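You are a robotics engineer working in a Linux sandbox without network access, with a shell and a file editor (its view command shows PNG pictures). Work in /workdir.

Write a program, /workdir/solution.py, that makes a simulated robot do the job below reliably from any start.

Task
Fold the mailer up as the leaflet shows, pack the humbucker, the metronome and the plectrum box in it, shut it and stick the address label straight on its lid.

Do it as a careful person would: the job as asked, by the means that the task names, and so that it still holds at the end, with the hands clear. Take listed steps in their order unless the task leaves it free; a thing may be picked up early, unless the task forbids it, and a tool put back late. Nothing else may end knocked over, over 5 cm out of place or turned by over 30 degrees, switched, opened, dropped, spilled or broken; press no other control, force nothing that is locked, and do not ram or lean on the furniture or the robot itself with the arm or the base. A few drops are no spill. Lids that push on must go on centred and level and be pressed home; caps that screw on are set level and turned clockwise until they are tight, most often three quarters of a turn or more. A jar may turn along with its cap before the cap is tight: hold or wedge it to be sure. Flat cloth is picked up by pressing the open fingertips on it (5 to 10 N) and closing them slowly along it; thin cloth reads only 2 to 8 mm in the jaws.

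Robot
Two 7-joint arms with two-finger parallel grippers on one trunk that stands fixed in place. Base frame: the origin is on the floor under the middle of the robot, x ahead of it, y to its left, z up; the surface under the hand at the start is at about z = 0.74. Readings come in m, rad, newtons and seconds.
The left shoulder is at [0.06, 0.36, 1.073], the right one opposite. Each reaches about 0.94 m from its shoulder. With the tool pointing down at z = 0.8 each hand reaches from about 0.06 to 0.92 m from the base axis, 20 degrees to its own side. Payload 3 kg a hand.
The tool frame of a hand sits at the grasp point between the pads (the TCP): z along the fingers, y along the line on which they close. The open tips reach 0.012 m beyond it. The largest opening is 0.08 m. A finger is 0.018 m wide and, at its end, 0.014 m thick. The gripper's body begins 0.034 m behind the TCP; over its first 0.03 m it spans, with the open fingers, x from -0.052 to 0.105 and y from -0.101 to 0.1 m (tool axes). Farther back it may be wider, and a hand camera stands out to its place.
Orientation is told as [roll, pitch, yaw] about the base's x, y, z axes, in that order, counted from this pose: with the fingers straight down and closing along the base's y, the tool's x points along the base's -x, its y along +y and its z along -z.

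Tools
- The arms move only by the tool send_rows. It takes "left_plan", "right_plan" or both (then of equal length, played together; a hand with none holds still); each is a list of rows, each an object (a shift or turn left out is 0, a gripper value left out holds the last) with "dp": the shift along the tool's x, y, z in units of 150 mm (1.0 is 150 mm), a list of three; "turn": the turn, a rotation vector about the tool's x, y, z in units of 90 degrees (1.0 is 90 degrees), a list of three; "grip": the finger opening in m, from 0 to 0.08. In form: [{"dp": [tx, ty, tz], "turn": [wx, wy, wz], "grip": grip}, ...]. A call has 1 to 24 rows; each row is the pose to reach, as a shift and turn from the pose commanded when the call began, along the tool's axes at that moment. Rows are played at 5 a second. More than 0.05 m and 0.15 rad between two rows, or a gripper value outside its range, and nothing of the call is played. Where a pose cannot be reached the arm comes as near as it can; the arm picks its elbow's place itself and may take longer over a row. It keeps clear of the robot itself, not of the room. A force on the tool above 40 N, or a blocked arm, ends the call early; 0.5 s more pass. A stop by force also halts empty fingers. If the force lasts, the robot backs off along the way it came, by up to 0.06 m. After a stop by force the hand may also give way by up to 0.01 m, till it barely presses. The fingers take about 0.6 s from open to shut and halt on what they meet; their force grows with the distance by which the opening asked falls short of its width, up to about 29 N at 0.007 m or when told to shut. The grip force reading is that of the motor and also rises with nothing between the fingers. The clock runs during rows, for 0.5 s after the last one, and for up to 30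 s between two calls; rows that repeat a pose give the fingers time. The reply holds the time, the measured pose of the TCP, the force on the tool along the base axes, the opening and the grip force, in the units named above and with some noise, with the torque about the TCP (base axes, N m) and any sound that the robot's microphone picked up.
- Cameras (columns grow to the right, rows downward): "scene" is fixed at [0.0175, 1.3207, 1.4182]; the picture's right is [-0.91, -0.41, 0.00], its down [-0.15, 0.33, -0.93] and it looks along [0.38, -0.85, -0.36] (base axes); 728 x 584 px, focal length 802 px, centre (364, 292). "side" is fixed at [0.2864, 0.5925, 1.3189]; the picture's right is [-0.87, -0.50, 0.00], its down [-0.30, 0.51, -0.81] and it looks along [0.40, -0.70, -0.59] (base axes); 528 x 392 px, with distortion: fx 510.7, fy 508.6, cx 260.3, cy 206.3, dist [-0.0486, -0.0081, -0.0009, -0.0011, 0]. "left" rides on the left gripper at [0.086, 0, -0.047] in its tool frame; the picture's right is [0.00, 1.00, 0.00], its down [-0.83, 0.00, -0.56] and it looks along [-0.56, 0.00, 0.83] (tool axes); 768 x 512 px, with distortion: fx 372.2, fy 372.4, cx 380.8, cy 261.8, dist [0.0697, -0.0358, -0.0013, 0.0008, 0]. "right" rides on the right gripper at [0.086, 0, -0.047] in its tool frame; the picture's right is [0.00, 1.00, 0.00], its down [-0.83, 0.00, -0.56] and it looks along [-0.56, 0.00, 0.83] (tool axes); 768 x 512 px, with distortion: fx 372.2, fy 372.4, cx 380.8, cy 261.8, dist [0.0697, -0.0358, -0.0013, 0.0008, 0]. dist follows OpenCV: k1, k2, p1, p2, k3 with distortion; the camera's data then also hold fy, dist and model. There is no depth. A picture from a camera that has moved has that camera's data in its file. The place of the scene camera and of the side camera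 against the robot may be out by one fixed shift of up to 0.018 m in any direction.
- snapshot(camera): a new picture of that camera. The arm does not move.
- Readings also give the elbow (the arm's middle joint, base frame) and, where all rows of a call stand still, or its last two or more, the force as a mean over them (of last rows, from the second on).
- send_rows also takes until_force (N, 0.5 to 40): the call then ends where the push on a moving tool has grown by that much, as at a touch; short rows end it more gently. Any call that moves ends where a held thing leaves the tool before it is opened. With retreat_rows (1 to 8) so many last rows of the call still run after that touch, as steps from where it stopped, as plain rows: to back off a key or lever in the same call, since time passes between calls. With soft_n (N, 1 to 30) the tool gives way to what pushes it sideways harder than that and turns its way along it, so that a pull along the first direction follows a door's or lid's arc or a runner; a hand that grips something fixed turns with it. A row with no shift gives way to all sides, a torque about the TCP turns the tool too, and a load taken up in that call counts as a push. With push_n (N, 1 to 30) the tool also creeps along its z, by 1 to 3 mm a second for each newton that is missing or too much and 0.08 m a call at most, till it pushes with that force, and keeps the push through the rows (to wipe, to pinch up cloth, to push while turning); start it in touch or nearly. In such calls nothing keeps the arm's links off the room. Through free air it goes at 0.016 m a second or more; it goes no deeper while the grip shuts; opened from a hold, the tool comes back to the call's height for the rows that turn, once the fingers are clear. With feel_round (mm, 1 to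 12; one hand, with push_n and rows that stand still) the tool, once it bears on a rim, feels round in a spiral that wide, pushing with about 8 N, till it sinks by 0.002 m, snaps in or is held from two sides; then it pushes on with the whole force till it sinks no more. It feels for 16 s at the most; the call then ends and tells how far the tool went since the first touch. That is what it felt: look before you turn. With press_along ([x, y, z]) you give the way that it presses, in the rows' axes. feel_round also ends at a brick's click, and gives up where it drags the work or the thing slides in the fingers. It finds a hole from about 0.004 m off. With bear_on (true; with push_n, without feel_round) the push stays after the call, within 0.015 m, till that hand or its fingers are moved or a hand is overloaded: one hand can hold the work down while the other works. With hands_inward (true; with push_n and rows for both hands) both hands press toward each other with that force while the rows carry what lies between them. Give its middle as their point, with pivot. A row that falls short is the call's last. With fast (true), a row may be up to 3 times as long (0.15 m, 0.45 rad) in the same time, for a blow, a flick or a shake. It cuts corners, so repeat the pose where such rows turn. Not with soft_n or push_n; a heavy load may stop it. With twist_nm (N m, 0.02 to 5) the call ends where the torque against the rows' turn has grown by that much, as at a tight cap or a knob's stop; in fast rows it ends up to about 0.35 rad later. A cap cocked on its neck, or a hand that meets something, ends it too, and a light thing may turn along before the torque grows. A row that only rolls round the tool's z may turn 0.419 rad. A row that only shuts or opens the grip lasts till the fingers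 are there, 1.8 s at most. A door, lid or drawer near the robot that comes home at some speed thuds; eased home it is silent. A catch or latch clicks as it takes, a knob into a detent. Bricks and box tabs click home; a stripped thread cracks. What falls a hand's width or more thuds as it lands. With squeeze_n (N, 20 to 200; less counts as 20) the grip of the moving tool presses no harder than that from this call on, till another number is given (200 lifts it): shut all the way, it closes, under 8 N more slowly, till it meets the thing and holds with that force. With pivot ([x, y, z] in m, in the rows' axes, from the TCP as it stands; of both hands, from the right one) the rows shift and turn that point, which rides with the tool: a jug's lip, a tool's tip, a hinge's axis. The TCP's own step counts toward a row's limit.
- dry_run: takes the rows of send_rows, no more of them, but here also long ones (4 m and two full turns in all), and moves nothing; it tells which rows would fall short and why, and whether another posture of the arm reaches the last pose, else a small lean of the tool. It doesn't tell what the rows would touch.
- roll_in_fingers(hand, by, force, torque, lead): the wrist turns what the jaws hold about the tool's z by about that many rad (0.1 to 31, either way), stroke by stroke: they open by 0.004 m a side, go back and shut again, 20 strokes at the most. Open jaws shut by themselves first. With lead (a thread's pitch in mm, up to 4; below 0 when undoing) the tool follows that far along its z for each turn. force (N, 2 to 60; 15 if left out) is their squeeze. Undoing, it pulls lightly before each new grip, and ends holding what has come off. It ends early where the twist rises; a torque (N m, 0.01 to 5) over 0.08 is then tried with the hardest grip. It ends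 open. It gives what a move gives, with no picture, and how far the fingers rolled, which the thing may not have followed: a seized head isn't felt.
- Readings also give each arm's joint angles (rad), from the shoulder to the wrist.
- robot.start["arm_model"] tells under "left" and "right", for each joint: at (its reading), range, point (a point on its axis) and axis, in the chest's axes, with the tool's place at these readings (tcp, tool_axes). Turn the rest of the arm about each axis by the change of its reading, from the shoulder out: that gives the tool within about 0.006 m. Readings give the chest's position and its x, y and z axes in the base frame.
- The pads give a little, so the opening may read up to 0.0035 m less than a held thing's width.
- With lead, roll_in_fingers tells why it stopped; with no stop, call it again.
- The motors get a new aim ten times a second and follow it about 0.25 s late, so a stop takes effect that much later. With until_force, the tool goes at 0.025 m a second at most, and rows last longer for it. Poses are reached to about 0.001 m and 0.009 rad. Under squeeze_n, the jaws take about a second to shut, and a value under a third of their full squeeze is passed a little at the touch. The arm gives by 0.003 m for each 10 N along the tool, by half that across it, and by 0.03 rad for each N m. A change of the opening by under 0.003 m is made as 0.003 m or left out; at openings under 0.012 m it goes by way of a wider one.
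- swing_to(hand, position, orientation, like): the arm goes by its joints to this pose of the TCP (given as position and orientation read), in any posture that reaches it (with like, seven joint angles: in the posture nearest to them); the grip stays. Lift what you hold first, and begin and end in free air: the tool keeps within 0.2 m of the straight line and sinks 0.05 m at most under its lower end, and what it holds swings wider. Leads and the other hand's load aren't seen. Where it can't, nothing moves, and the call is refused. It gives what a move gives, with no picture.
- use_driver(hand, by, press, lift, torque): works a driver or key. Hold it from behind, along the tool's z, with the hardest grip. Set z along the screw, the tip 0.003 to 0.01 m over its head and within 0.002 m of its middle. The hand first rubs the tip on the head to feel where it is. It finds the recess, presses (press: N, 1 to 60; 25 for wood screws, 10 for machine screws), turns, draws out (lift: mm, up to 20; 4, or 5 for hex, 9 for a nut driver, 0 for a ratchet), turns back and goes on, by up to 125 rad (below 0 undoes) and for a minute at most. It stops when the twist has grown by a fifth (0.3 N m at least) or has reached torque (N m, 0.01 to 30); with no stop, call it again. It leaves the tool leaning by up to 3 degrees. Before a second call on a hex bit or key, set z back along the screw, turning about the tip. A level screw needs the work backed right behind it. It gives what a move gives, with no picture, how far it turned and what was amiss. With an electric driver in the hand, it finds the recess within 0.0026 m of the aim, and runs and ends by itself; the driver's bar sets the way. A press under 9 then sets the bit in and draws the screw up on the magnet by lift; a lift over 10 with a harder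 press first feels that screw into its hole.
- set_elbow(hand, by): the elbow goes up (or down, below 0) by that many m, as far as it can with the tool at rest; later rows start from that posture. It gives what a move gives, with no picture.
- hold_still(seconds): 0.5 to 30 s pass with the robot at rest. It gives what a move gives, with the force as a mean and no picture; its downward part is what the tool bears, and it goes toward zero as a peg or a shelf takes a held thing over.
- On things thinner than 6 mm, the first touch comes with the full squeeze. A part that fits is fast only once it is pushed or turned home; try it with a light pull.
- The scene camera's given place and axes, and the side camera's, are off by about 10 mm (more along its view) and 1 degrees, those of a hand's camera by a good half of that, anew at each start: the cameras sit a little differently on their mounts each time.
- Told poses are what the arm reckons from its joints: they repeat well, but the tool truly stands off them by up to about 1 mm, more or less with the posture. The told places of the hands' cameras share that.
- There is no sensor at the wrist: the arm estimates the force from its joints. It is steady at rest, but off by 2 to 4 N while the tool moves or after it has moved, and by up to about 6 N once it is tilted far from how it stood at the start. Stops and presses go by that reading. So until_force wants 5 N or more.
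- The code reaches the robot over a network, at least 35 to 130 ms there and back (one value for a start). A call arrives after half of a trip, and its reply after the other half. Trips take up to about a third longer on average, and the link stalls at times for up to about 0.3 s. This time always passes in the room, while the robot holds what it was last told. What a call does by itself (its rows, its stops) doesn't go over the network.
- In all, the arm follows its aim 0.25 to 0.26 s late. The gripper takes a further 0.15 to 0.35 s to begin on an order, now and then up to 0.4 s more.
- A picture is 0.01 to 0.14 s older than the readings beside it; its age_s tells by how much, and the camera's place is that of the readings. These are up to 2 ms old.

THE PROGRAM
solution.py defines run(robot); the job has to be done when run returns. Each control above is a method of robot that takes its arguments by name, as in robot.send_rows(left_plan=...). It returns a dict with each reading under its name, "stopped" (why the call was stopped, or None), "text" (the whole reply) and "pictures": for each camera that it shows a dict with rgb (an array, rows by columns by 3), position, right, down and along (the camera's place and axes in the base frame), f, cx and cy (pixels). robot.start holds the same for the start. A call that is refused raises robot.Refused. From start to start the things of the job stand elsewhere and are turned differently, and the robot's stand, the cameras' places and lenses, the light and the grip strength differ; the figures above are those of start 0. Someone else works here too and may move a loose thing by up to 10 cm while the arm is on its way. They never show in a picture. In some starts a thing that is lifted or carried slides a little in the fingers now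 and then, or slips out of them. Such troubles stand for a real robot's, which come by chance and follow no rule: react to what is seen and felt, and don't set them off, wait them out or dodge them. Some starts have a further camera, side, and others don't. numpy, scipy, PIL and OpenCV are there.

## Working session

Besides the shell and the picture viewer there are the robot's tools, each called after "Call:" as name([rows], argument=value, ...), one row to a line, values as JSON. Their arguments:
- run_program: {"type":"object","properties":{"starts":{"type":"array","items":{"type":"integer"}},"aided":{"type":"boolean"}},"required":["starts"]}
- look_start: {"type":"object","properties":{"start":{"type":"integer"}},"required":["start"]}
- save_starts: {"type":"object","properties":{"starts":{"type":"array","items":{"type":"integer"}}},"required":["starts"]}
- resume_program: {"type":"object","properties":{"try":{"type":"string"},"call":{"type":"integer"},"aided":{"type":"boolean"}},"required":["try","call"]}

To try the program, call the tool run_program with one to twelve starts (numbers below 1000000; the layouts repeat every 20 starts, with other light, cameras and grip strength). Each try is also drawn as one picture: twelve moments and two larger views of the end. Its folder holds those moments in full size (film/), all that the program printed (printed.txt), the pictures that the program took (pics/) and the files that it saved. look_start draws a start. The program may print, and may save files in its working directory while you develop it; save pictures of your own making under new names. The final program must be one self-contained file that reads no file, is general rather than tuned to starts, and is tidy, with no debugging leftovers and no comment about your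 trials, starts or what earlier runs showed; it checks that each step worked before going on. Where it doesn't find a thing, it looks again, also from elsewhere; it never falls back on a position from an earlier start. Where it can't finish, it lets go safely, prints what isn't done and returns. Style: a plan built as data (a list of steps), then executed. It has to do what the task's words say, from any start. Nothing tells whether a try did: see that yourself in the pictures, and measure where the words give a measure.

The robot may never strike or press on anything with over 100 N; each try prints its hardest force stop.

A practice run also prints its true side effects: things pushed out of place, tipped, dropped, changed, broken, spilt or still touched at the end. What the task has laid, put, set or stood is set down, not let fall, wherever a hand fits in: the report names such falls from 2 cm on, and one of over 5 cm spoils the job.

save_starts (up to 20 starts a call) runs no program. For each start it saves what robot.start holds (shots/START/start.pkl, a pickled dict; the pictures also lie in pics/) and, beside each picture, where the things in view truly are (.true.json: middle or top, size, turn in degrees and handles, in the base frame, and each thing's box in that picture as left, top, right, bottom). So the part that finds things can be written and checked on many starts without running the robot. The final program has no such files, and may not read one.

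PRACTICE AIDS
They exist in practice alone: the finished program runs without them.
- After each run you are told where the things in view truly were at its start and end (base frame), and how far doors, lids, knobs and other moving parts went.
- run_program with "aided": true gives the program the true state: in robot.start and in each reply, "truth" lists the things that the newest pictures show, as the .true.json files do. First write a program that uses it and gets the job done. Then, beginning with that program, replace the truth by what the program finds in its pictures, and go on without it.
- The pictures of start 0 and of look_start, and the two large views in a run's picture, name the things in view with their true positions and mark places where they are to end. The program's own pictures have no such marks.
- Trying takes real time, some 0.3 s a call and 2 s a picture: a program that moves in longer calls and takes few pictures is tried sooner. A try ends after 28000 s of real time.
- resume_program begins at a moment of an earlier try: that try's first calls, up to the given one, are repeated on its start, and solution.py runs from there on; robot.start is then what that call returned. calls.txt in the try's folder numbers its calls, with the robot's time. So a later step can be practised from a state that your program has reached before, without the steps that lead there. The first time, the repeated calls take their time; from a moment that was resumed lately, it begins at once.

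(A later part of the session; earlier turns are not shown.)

View /workdir/start0/pics/000_scene.png

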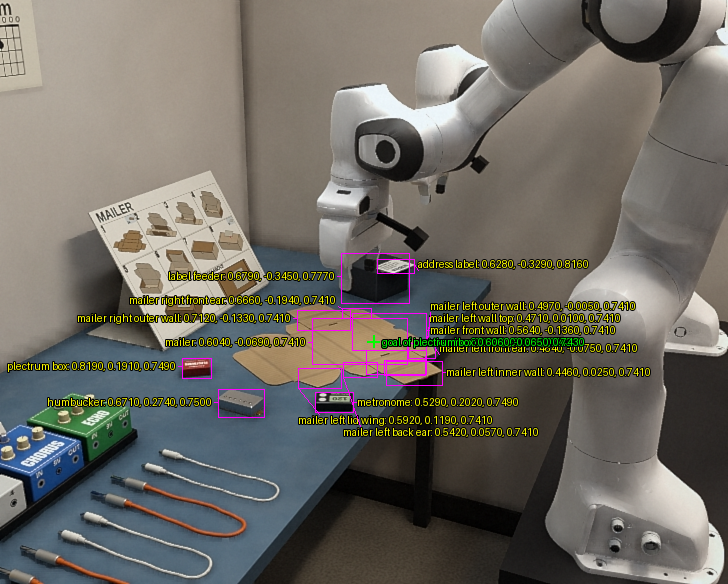

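```bash
cd /workdir && cat dump.py; python3 dump.py; cat shots/0/pics/000_scene.true.json | head -c 6000; ls v | head -80; ls runs/016_start1 runs/016_start1/*
```

```text
import json,glob,pickle,numpy as np
for s in range(20):
    T={}
    for f in glob.glob(f'shots/{s}/pics/*.true.json'):
        for t in json.load(open(f))['things']: T.setdefault(t['name'],t)
    st=pickle.load(open(f'shots/{s}/start.pkl','rb'))
    print('==',s,list(st['pictures']),st['left_position'],st['right_position'],st['chest position'],st['pictures']['scene']['position'])
    for n,t in T.items():
        if 'moves' not in t and n!='mailer inside': print('   ',n,t.get('centre',t.get('top')),t.get('size'),t.get('yaw'))
== 0 ['scene', 'right', 'left', 'side'] [0.4737, 0.2251, 1.002] [0.5018, -0.2095, 1.0294] [0.0001, -0.0001, 1.073] [0.0175 1.3207 1.4182]
    mailer [0.604, -0.069, 0.741] [0.196, 0.103, 0.003] -31.0
    humbucker [0.671, 0.274, 0.75] [0.084, 0.038, 0.021] 178.0
    metronome [0.529, 0.202, 0.749] [0.064, 0.04, 0.018] 23.0
    plectrum box [0.819, 0.191, 0.749] [0.05, 0.038, 0.018] 36.0
    address label [0.628, -0.329, 0.816] [0.08, 0.06, 0.0] -107.0
    label feeder [0.679, -0.345, 0.777] [0.12, 0.118, 0.075] -107.0
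== 1 ['scene', 'right', 'left', 'side'] [0.5561, 0.3925, 0.9852] [0.6015, -0.1826, 1.0581] [-0.0001, -0.0002, 1.0729] [0.1931 0.7463 1.0664]
    mailer [0.521, -0.018, 0.741] [0.196, 0.103, 0.003] -91.0
    humbucker [0.586, 0.333, 0.75] [0.084, 0.038, 0.021] 125.0
    metronome [0.635, 0.217, 0.749] [0.064, 0.04, 0.018] 26.0
    plectrum box [0.737, 0.342, 0.749] [0.05, 0.038, 0.018] 141.0
    address label [0.647, -0.33, 0.816] [0.08, 0.06, 0.0] -109.0
    power lead [0.575, 0.472, 0.742] None None
    power plug [0.687, 0.451, 0.745] [0.011, 0.011, 0.045] 90.0
    patch lead [0.573, 0.558, 0.743] None None
    patch plug [0.694, 0.537, 0.746] [0.013, 0.013, 0.071] 90.0
== 2 ['scene', 'right', 'left', 'side'] [0.5424, 0.2847, 0.9893] [0.5393, -0.1794, 1.0861] [-0.0, 0.0, 1.0731] [0.4391 0.8396 1.1522]
    mailer [0.535, -0.042, 0.741] [0.196, 0.103, 0.003] 113.0
    humbucker [0.409, 0.287, 0.75] [0.084, 0.038, 0.021] -94.0
    metronome [0.547, 0.25, 0.749] [0.064, 0.04, 0.018] -79.0
    plectrum box [0.701, 0.053, 0.749] [0.05, 0.038, 0.018] -112.0
    address label [0.676, -0.323, 0.816] [0.08, 0.06, 0.0] -82.0
    power plug [0.587, 0.351, 0.745] [0.011, 0.011, 0.045] 90.0
    power lead [0.475, 0.372, 0.742] None None
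    patch plug [0.594, 0.437, 0.746] [0.013, 0.013, 0.071] 90.0
    patch lead [0.473, 0.459, 0.743] None None
== 3 ['scene', 'right', 'left', 'side'] [0.5121, 0.3208, 1.0511] [0.5574, -0.1863, 1.0816] [-0.0001, -0.0, 1.0729] [0.2141 0.7331 1.1285]
    mailer [0.458, -0.036, 0.741] [0.196, 0.103, 0.003] -88.0
    humbucker [0.415, 0.229, 0.75] [0.084, 0.038, 0.021] -148.0
    metronome [0.59, 0.279, 0.749] [0.064, 0.04, 0.018] -172.0
    plectrum box [0.542, 0.18, 0.749] [0.05, 0.038, 0.018] 37.0
    address label [0.454, -0.343, 0.816] [0.08, 0.06, 0.0] -96.0
    power plug [0.537, 0.451, 0.745] [0.011, 0.011, 0.045] 90.0
    label feeder [0.506, -0.349, 0.777] [0.12, 0.118, 0.075] -96.0
    power lead [0.425, 0.472, 0.742] None None
== 4 ['scene', 'right', 'left', 'side'] [0.5754, 0.2612, 1.0269] [0.6096, -0.2525, 1.0475] [-0.0, 0.0, 1.0729] [0.0766 0.6295 1.2717]
    mailer [0.597, -0.07, 0.741] [0.196, 0.103, 0.003] 40.0
    humbucker [0.501, 0.316, 0.75] [0.084, 0.038, 0.021] -64.0
    metronome [0.687, 0.213, 0.749] [0.064, 0.04, 0.018] -113.0
    plectrum box [0.584, 0.261, 0.749] [0.05, 0.038, 0.018] 143.0
    address label [0.523, -0.366, 0.816] [0.08, 0.06, 0.0] -119.0
    label feeder [0.569, -0.392, 0.777] [0.12, 0.118, 0.075] -119.0
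    power plug [0.637, 0.401, 0.745] [0.011, 0.011, 0.045] 90.0
    power lead [0.525, 0.422, 0.742] None None
== 5 ['scene', 'right', 'left', 'side'] [0.5636, 0.1985, 1.0178] [0.5803, -0.2983, 1.0365] [-0.0001, -0.0001, 1.0728] [0.1844 0.7795 1.0899]
    mailer [0.435, -0.168, 0.741] [0.196, 0.103, 0.003] -80.0
    humbucker [0.404, 0.271, 0.75] [0.084, 0.038, 0.021] 83.0
    metronome [0.59, 0.141, 0.749] [0.064, 0.04, 0.018] 119.0
    plectrum box [0.439, 0.181, 0.749] [0.05, 0.038, 0.018] -26.0
    address label [0.362, -0.435, 0.816] [0.08, 0.06, 0.0] -105.0
    power plug [0.487, 0.351, 0.745] [0.011, 0.011, 0.045] 90.0
    label feeder [0.413, -0.449, 0.777] [0.12, 0.118, 0.075] -105.0
== 6 ['scene', 'right', 'left', 'side'] [0.4738, 0.3149, 1.0305] [0.6728, -0.118, 0.9824] [0.0001, 0.0001, 1.0729] [0.2638 1.2504 1.229 ]
    mailer [0.57, 0.076, 0.741] [0.196, 0.103, 0.003] 58.0
    humbucker [0.419, 0.393, 0.75] [0.084, 0.038, 0.021] -110.0
    metronome [0.507, 0.34, 0.749] [0.064, 0.04, 0.018] -128.0
    plectrum box [0.61, 0.375, 0.749] [0.05, 0.038, 0.018] 12.0
    address label [0.483, -0.409, 0.816] [0.08, 0.06, 0.0] -61.0
    leaflet [0.876, 0.048, 0.873] [0.42, 0.193, 0.265] -99.0
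    power lead [0.475, 0.472, 0.742] None None
== 7 ['scene', 'right', 'left', 'side'] [0.5297, 0.2847, 0.9823] [0.4939, -0.1865, 1.0158] [-0.0001, -0.0001, 1.0733] [0.1094 0.7217 1.1645]
    mailer [0.446, -0.117, 0.741] [0.196, 0.103, 0.003] -113.0
    humbucker [0.549, 0.197, 0.75] [0.084, 0.038, 0.021] 87.0
    metronome [0.435, 0.356, 0.749] [0.064, 0.04, 0.018] 5.0
    plectrum box [0.611, 0.312, 0.749] [0.05, 0.038, 0.018] -25.0
    address label [0.581, -0.386, 0.816] [0.08, 0.06, 0.0] -61.0
    power plug [0.537, 0.401, 0.745] [0.011, 0.011, 0.045] 90.0
    power lead [0.425, 0.422, 0.742] None None
    patch plug [0.544, 0.487, 0.746] [0.013, 0.013, 0.071] 90.0
== 8 ['scene', 'right', 'left', 'side'] [0.5157, 0.2567, 1.0782] [0.531, -0.2409, 1.0755] [0.0, 0.0, 1.0731] [0.3716 0.7385 1.2425]
    mailer [0.582, -0.035, 0.741] [0.196, 0.103, 0.003] -98.0
    humbucker [0.574, 0.282, 0.75] [0.084, 0.038, 0.021] -160.0
    metronome [0.74, 0.198, 0.749] [0.064, 0.04, 0.018] 95.0
    plectrum box [0.475, 0.195, 0.749] [0.05, 0.038, 0.018] -135.0
    address label [0.493, -0.454, 0.816] [0.08, 0.06, 0.0] -56.0
    label feeder [0.537, -0.424, 0.777] [0.12, 0.118, 0.075] -56.0
    power lead [0.525, 0.422, 0.742] None None
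== 9 ['scene', 'right', 'left', 'side'] [0.5742, 0.2696, 1.0781] [0.5038, -0.1924, 0.9819] [0.0, 0.0001, 1.0731] [0.3318 0.7356 1.2541]
    mailer [0.509, -0.061, 0.741] [0.196, 0.103, 0.003] 40.0
    humbucker [0.526, 0.279, 0.75] [0.084, 0.038, 0.021] -17.0
    metronome [0.417, 0.269, 0.749] [0.064, 0.04, 0.018] -151.0
    plectrum box [0.742, 0.317, 0.749] [0.05, 0.038, 0.018] -160.0
    address label [0.631, -0.321, 0.816] [0.08, 0.06, 0.0] -90.0
    label feeder [0.684, -0.321, 0.777] [0.12, 0.118, 0.075] -90.0
== 10 ['scene', 'right', 'left', 'side'] [0.5289, 0.3448, 1.0834] [0.5846, -0.143, 1.0285] [0.0003, -0.0, 1.0729] [0.3626 0.8027 1.0415]
    mailer [0.551, -0.023, 0.741] [0.196, 0.103, 0.003] -122.0
    humbucker [0.472, 0.196, 0.75] [0.084, 0.038, 0.021] 29.0
    metronome [0.501, 0.335, 0.749] [0.064, 0.04, 0.018] 74.0
    plectrum box [0.65, 0.274, 0.749] [0.05, 0.038, 0.018] -156.0
    address label [0.629, -0.36, 0.816] [0.08, 0.06, 0.0] -70.0
    label feeder [0.679, -0.342, 0.777] [0.12, 0.118, 0.075] -70.0
== 11 ['scene', 'right', 'left', 'side'] [0.5085, 0.279, 0.9761] [0.4797, -0.0751, 1.0282] [0.0002, -0.0001, 1.073] [-0.0823  1.0549  1.3118]
    mailer [0.375, 0.01, 0.741] [0.196, 0.103, 0.003] -116.0
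    humbucker [0.59, 0.361, 0.75] [0.084, 0.038, 0.021] 70.0
    metronome [0.535, 0.266, 0.749] [0.064, 0.04, 0.018] -12.0
    plectrum box [0.439, 0.265, 0.749] [0.05, 0.038, 0.018] -18.0
    address label [0.543, -0.342, 0.816] [0.08, 0.06, 0.0] -123.0
    power plug [0.487, 0.451, 0.745] [0.011, 0.011, 0.045] 90.0
== 12 ['scene', 'right', 'left', 'side'] [0.6203, 0.2432, 1.0236] [0.6419, -0.2063, 0.9791] [0.0, -0.0002, 1.073] [0.2688 0.7799 1.0919]
    mailer [0.44, -0.079, 0.741] [0.196, 0.103, 0.003] -95.0
    humbucker [0.542, 0.253, 0.75] [0.084, 0.038, 0.021] -136.0
    metronome [0.426, 0.338, 0.749] [0.064, 0.04, 0.018] -162.0
    plectrum box [0.648, 0.252, 0.749] [0.05, 0.038, 0.018] 49.0
    address label [0.587, -0.417, 0.816] [0.08, 0.06, 0.0] -60.0
    label feeder [0.633, -0.391, 0.777] [0.12, 0.118, 0.075] -60.0
    leaflet [0.86, -0.06, 0.873] [0.42, 0.193, 0.265] -93.0
    power plug [0.587, 0.401, 0.745] [0.011, 0.011, 0.045] 90.0
== 13 ['scene', 'right', 'left', 'side'] [0.5043, 0.2746, 1.0005] [0.6354, -0.1933, 1.001] [0.0, -0.0001, 1.0731] [0.3253 0.7823 1.2232]
    mailer [0.514, 0.023, 0.741] [0.196, 0.103, 0.003] -116.0
    humbucker [0.411, 0.292, 0.75] [0.084, 0.038, 0.021] -28.0
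    metronome [0.52, 0.319, 0.749] [0.064, 0.04, 0.018] -143.0
    plectrum box [0.693, 0.203, 0.749] [0.05, 0.038, 0.018] -66.0
    address label [0.588, -0.298, 0.816] [0.08, 0.06, 0.0] -106.0
    label feeder [0.639, -0.313, 0.777] [0.12, 0.118, 0.075] -106.0
== 14 ['scene', 'right', 'left', 'side'] [0.466, 0.2605, 1.006] [0.5232, -0.1354, 1.0643] [0.0001, -0.0, 1.0729] [0.0649 0.6735 1.0781]
    mailer [0.583, -0.029, 0.741] [0.196, 0.103, 0.003] -86.0
    humbucker [0.738, 0.331, 0.75] [0.084, 0.038, 0.021] 18.0
    metronome [0.613, 0.271, 0.749] [0.064, 0.04, 0.018] -46.0
    plectrum box [0.704, 0.207, 0.749] [0.05, 0.038, 0.018] 161.0
    address label [0.591, -0.385, 0.816] [0.08, 0.06, 0.0] -107.0
== 15 ['scene', 'right', 'left', 'side'] [0.5918, 0.3539, 1.0011] [0.6308, -0.243, 0.9968] [0.0001, -0.0001, 1.0731] [0.066  1.1206 1.348 ]
    mailer [0.452, -0.063, 0.741] [0.196, 0.103, 0.003] 152.0
    humbucker [0.451, 0.24, 0.75] [0.084, 0.038, 0.021] 61.0
    metronome [0.569, 0.291, 0.749] [0.064, 0.04, 0.018] -45.0
    plectrum box [0.353, 0.323, 0.749] [0.05, 0.038, 0.018] 44.0
    address label [0.421, -0.349, 0.816] [0.08, 0.06, 0.0] -103.0
    leaflet [0.776, -0.106, 0.873] [0.42, 0.193, 0.265] -101.0
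    power plug [0.487, 0.451, 0.745] [0.011, 0.011, 0.045] 90.0
    label feeder [0.473, -0.36, 0.777] [0.12, 0.118, 0.075] -103.0
== 16 ['scene', 'right', 'left', 'side'] [0.4637, 0.2939, 1.0699] [0.5316, -0.1277, 1.0208] [-0.0002, 0.0001, 1.073] [0.1977 0.8038 1.2013]
    mailer [0.567, -0.014, 0.741] [0.196, 0.103, 0.003] 96.0
    humbucker [0.402, 0.231, 0.75] [0.084, 0.038, 0.021] -131.0
    metronome [0.55, 0.338, 0.749] [0.064, 0.04, 0.018] 68.0
    plectrum box [0.652, 0.234, 0.749] [0.05, 0.038, 0.018] -86.0
    address label [0.423, -0.272, 0.816] [0.08, 0.06, 0.0] -91.0
    label feeder [0.476, -0.273, 0.777] [0.12, 0.118, 0.075] -91.0
== 17 ['scene', 'right', 'left', 'side'] [0.5661, 0.3284, 0.9962] [0.5732, -0.214, 1.0132] [-0.0, -0.0002, 1.073] [0.1234 0.6678 1.1663]
    mailer [0.646, -0.034, 0.741] [0.196, 0.103, 0.003] 134.0
    humbucker [0.68, 0.312, 0.75] [0.084, 0.038, 0.021] 30.0
    metronome [0.712, 0.18, 0.749] [0.064, 0.04, 0.018] -88.0
    plectrum box [0.616, 0.187, 0.749] [0.05, 0.038, 0.018] -34.0
    address label [0.607, -0.364, 0.816] [0.08, 0.06, 0.0] -114.0
    power lead [0.575, 0.472, 0.742] None None
    power plug [0.687, 0.451, 0.745] [0.011, 0.011, 0.045] 90.0
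    label feeder [0.655, -0.386, 0.777] [0.12, 0.118, 0.075] -114.0
== 18 ['scene', 'right', 'left', 'side'] [0.4248, 0.4097, 1.0123] [0.4833, -0.0448, 1.0277] [-0.0001, 0.0001, 1.0729] [0.135  0.8084 1.2815]
    mailer [0.435, 0.085, 0.741] [0.196, 0.103, 0.003] -160.0
    humbucker [0.349, 0.23, 0.75] [0.084, 0.038, 0.021] -87.0
    metronome [0.416, 0.315, 0.749] [0.064, 0.04, 0.018] -84.0
    plectrum box [0.304, 0.37, 0.749] [0.05, 0.038, 0.018] 167.0
    address label [0.423, -0.335, 0.816] [0.08, 0.06, 0.0] -93.0
    power plug [0.487, 0.451, 0.745] [0.011, 0.011, 0.045] 90.0
    power lead [0.375, 0.472, 0.742] None None
    patch plug [0.494, 0.537, 0.746] [0.013, 0.013, 0.071] 90.0
    patch lead [0.373, 0.559, 0.743] None None
== 19 ['scene', 'right', 'left', 'side'] [0.4952, 0.3183, 1.0282] [0.6638, -0.1566, 0.9974] [0.0, 0.0, 1.0729] [0.0833 0.7906 1.0839]
    mailer [0.393, -0.012, 0.741] [0.196, 0.103, 0.003] -85.0
    humbucker [0.394, 0.328, 0.75] [0.084, 0.038, 0.021] 148.0
    metronome [0.555, 0.19, 0.749] [0.064, 0.04, 0.018] 11.0
    plectrum box [0.558, 0.278, 0.749] [0.05, 0.038, 0.018] -140.0
    address label [0.371, -0.398, 0.816] [0.08, 0.06, 0.0] -79.0
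    leaflet [0.782, 0.07, 0.873] [0.42, 0.193, 0.265] -86.0
    power plug [0.487, 0.451, 0.745] [0.011, 0.011, 0.045] 90.0
    power lead [0.375, 0.472, 0.742] None None
{"time_s": 0.0, "things": [{"name": "mailer", "centre": [0.604, -0.069, 0.741], "size": [0.196, 0.103, 0.003], "yaw": -31.0, "tilt": 0, "foot_top_z": [0.74, 0.743], "box": [312, 318, 407, 364]}, {"name": "humbucker", "centre": [0.671, 0.274, 0.75], "size": [0.084, 0.038, 0.021], "yaw": 178.0, "tilt": 0, "foot_top_z": [0.74, 0.761], "box": [218, 389, 264, 417]}, {"name": "mailer inside", "top": [0.606, -0.065, 0.743], "size": [0.152, 0.076], "yaw": -31.0}, {"name": "metronome", "centre": [0.529, 0.202, 0.749], "size": [0.064, 0.04, 0.018], "yaw": 23.0, "tilt": 0, "foot_top_z": [0.74, 0.758], "box": [315, 392, 353, 412]}, {"name": "plectrum box", "centre": [0.819, 0.191, 0.749], "size": [0.05, 0.038, 0.018], "yaw": 36.0, "tilt": 0, "foot_top_z": [0.74, 0.758], "box": [182, 358, 211, 378]}, {"name": "address label", "centre": [0.628, -0.329, 0.816], "size": [0.08, 0.06, 0.0], "yaw": -107.0, "tilt": 0, "foot_top_z": [0.815, 0.816], "box": [377, 259, 414, 273]}, {"name": "mailer front wall", "centre": [0.564, -0.136, 0.741], "moves": "turns", "axis": [-0.86, 0.51, 0.0], "pivot": [0.578, -0.113, 0.741], "now": 0.0, "shut_open": [90.0, 0.0], "box": [352, 313, 426, 350]}, {"name": "mailer left lid wing", "centre": [0.592, 0.119, 0.741], "handles": [[0.583, 0.137, 0.741]], "moves": "turns", "axis": [0.51, 0.86, 0.0], "pivot": [0.607, 0.107, 0.741], "now": 0.0, "shut_open": [90.0, 0.0], "box": [298, 368, 341, 388]}, {"name": "mailer left back ear", "centre": [0.542, 0.057, 0.741], "handles": [[0.526, 0.062, 0.741]], "moves": "turns", "axis": [0.51, 0.86, 0.0], "pivot": [0.563, 0.047, 0.741], "now": 0.0, "shut_open":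 [90.0, 0.0], "box": [343, 362, 377, 377]}, {"name": "mailer left front ear", "centre": [0.464, -0.075, 0.741], "handles": [[0.451, -0.063, 0.741]], "moves": "turns", "axis": [0.51, 0.86, 0.0], "pivot": [0.482, -0.088, 0.741], "now": -0.0, "shut_open": [90.0, 0.0], "box": [408, 343, 435, 358]}, {"name": "mailer left inner wall", "centre": [0.446, 0.025, 0.741], "handles": [[0.43, 0.034, 0.741]], "moves": "turns", "axis": [0.51, 0.86, 0.0], "pivot": [0.468, 0.012, 0.741], "now": -0.0, "shut_open": [90.0, 0.0], "box": [386, 361, 442, 385]}, {"name": "mailer right front ear", "centre": [0.666, -0.194, 0.741], "handles": [[0.683, -0.2, 0.741]], "moves": "turns", "axis": [-0.51, -0.86, 0.0], "pivot": [0.646, -0.185, 0.741], "now": -0.0, "shut_open": [90.0, 0.0], "box": [342, 308, 371, 318]}, {"name": "mailer left wall top", "centre": [0.471, 0.01, 0.741], "moves": "turns", "axis": [0.51, 0.86, 0.0], "pivot": [0.474, 0.008, 0.741], "now": -0.0, "shut_open": [90.0, 0.0], "box": [384, 360, 425, 375]}, {"name": "label feeder", "centre": [0.679, -0.345, 0.777], "size": [0.12, 0.118, 0.075], "yaw": -107.0, "tilt": 0, "foot_top_z": [0.74, 0.815], "box": [341, 253, 409, 303]}, {"name": "mailer left outer wall", "centre": [0.497, -0.005, 0.741], "moves": "turns", "axis": [0.51, 0.86, 0.0], "pivot": [0.52, -0.019, 0.741], "now": -0.0, "shut_open": [90.0, 0.0], "box": [366, 350, 426, 374]}, {"name": "mailer right outer wall", "centre": [0.712, -0.133, 0.741], "moves": "turns", "axis": [-0.51, -0.86, 0.0], "pivot": [0.689, -0.119, 0.741], "now": -0.0, "shut_open": [90.0, 0.0], "box": [297, 310, 350, 330]}]}a.png
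b.png
m0.png
m12.png
m16.png
m4.png
m8.png
sc.png
runs/016_start1/calls.txt
runs/016_start1/film.png
runs/016_start1/printed.txt
runs/016_start1/solution.py

runs/016_start1:
calls.txt
film
film.png
pics
printed.txt
solution.py

runs/016_start1/film:
00_0s.png
01_12s.png
02_17s.png
03_27s.png
04_27s.png
05_32s.png
06_36s.png
07_41s.png
08_46s.png
09_54s.png
10_59s.png
11_59s.png

runs/016_start1/pics:
000_left.json
000_left.png
000_right.json
000_right.png
000_scene.json
000_scene.png
000_side.json
000_side.png
016_scene.json
016_scene.png
022_scene.json
022_scene.png
025_scene.json
025_scene.png
027_scene.json
027_scene.png
030_scene.json
030_scene.png
033_scene.json
033_scene.png
037_scene.json
037_scene.png
045_scene.json
045_scene.png
046_left.json
046_left.png
052_scene.json
052_scene.png
```

```bash
cd /workdir && grep -v '^ *$' runs/017_start1/printed.txt | cut -c1-700 | head -20; grep -h '>>' runs/*/printed.txt | sed 's/[0-9.-]\+/N/g' | cut -c1-420 | sort | uniq -c | sort -rn | head -30; sed -n 40,56p runs/016_start1/calls.txt | cut -c1-200
```

```text
   >> ['left hand out of reach, approached as far as the arm can: row 10 (row 10: the arm would meet the other arm; short by 0.022 m and 0.07 rad)']
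   >> ['left hand out of reach, approached as far as the arm can: row 1 (row 1: the arm would meet the other arm; short by 0.024 m and 0.0 rad)']
[68.4] fw 75: BW=25 FW=-2 | [0.486, -0.02, 0.741] -89.0 t0 | FL [0.5, 3.1, -0.4] FR [-2.8, -0.7, 22.6]
[71.2] fw off: BW=25 FW=-2 | [0.486, -0.02, 0.741] -89.0 t0 | FL [0.7, 2.3, 0.3] FR [-2.6, -1.2, 22.7]
[73.5] free: BW=25 FW=-2 | [0.485, -0.02, 0.742] -89.0 t0 | FL [-0.1, 1.5, 1.0] FR [-0.1, 0.6, -0.3]
[79.9] held: BW=25 FW=-2 | [0.485, -0.02, 0.742] -89.0 t0 | FL [-1.6, 2.2, 1.9] FR [-8.2, 0.1, 24.2]
    right [0.4972, -0.1986, 0.7557] [ 0.  -9.6 90.6] cmd err [-0.3 -0.7  8.5] w 0.0399 q [-0.129, 0.506, 0.386, 2.487, -0.127, 0.148, -1.246]
[86.4] fw top 0: BW=25 | [0.485, -0.02, 0.742] -89.0 t0 | FL [0.0, 1.2, -0.3] FR [-8.1, 0.0, 24.6]
[88.5]    rest: BW=25 | [0.485, -0.02, 0.742] -89.0 t0 | FL [-0.4, 0.6, 0.8] FR [-7.6, 0.0, 24.1]
[112.8] fw top 20: BW=25 | [0.486, -0.02, 0.742] -89.0 t0 | FL [-0.5, 2.0, -0.1] FR [-6.9, 0.2, 23.9]
[115.0]    rest: BW=25 | [0.486, -0.02, 0.742] -89.0 t0 | FL [0.1, 0.3, 1.4] FR [-6.5, 0.5, 22.8]
[149.2] fw top 30: BW=25 | [0.486, -0.02, 0.742] -89.0 t0 | FL [0.8, 1.5, 1.9] FR [-5.9, 0.2, 23.6]
[151.4]    rest: BW=25 | [0.486, -0.02, 0.742] -89.0 t0 | FL [0.0, 0.5, 1.5] FR [-5.5, -0.4, 22.7]
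[185.7] fw top 30: BW=24 | [0.486, -0.02, 0.742] -89.0 t0 | FL [-0.8, 2.4, -0.9] FR [-5.5, 0.2, 23.4]
[187.8]    rest: BW=24 | [0.486, -0.02, 0.742] -89.0 t0 | FL [0.2, 1.6, 0.0] FR [-5.2, 0.3, 23.7]
   >> ['left hand out of reach, approached as far as the arm can: row 7 (row 7: the arm is stretched; short by 0.013 m and 0.0 rad)']
[199.2] bw top 0: BW=24 | [0.486, -0.02, 0.742] -89.0 t0 | FL [-1.7, 1.6, 0.6] FR [-4.6, 0.6, 22.6]
[202.2]    rest: BW=24 | [0.486, -0.02, 0.742] -89.0 t0 | FL [1.2, 2.9, 0.2] FR [-5.0, 0.5, 24.1]
[227.3] bw top 20: BW=24 | [0.486, -0.02, 0.742] -89.0 t0 | FL [2.3, 1.4, 0.4] FR [-4.2, 0.3, 23.1]
[230.3]    rest: BW=24 | [0.486, -0.02, 0.742] -89.0 t0 | FL [-2.3, 0.0, 0.1] FR [-4.6, 0.5, 23.7]
     19    >> ['left hand out of reach, approached as far as the arm can: row N (row N: the arm would meet the other arm; short by N m and N rad)']
      7    >> ['stops so far: N, the hardest at N N']
      7    >> ['stopped in row N (right hand): the force on the tool passed its limit at N N (the readings are from after the stop); the commanded pose is now the measured one']
      4    >> ['stopped in row N (left hand): the force on the tool passed its limit at N N (the readings are from after the stop); the commanded pose is now the measured one']
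      3    >> ["stopped in row N (right hand): the force on the tool changed by as much as was asked; the commanded pose now lies on the row's line, as far along as the tool got"]
      2    >> ['stops so far: N, the hardest at N N', 'stopped in row N (right hand): the force on the tool passed its limit at N N (the readings are from after the stop); the commanded pose is now the measured one']
      1    >> ['stopped in row N (left hand): the arm was blocked (arm near the other arm); the commanded pose is now the measured one']
      1    >> ['left hand out of reach, approached as far as the arm can: row N (row N: the arm would meet the other arm; short by N m and N rad)', 'stopped in row N (right hand): the force on the tool passed its limit at N N (the readings are from after the stop); the commanded pose is now the measured one']
      1    >> ['left hand out of reach, approached as far as the arm can: row N (row N: the arm is stretched; short by N m and N rad)']
40 53.8 s snapshot
41 54.9 s send_rows
42 56.0 s send_rows
43 57.2 s send_rows
44 59.0 s send_rows
45 59.1 s snapshot
```

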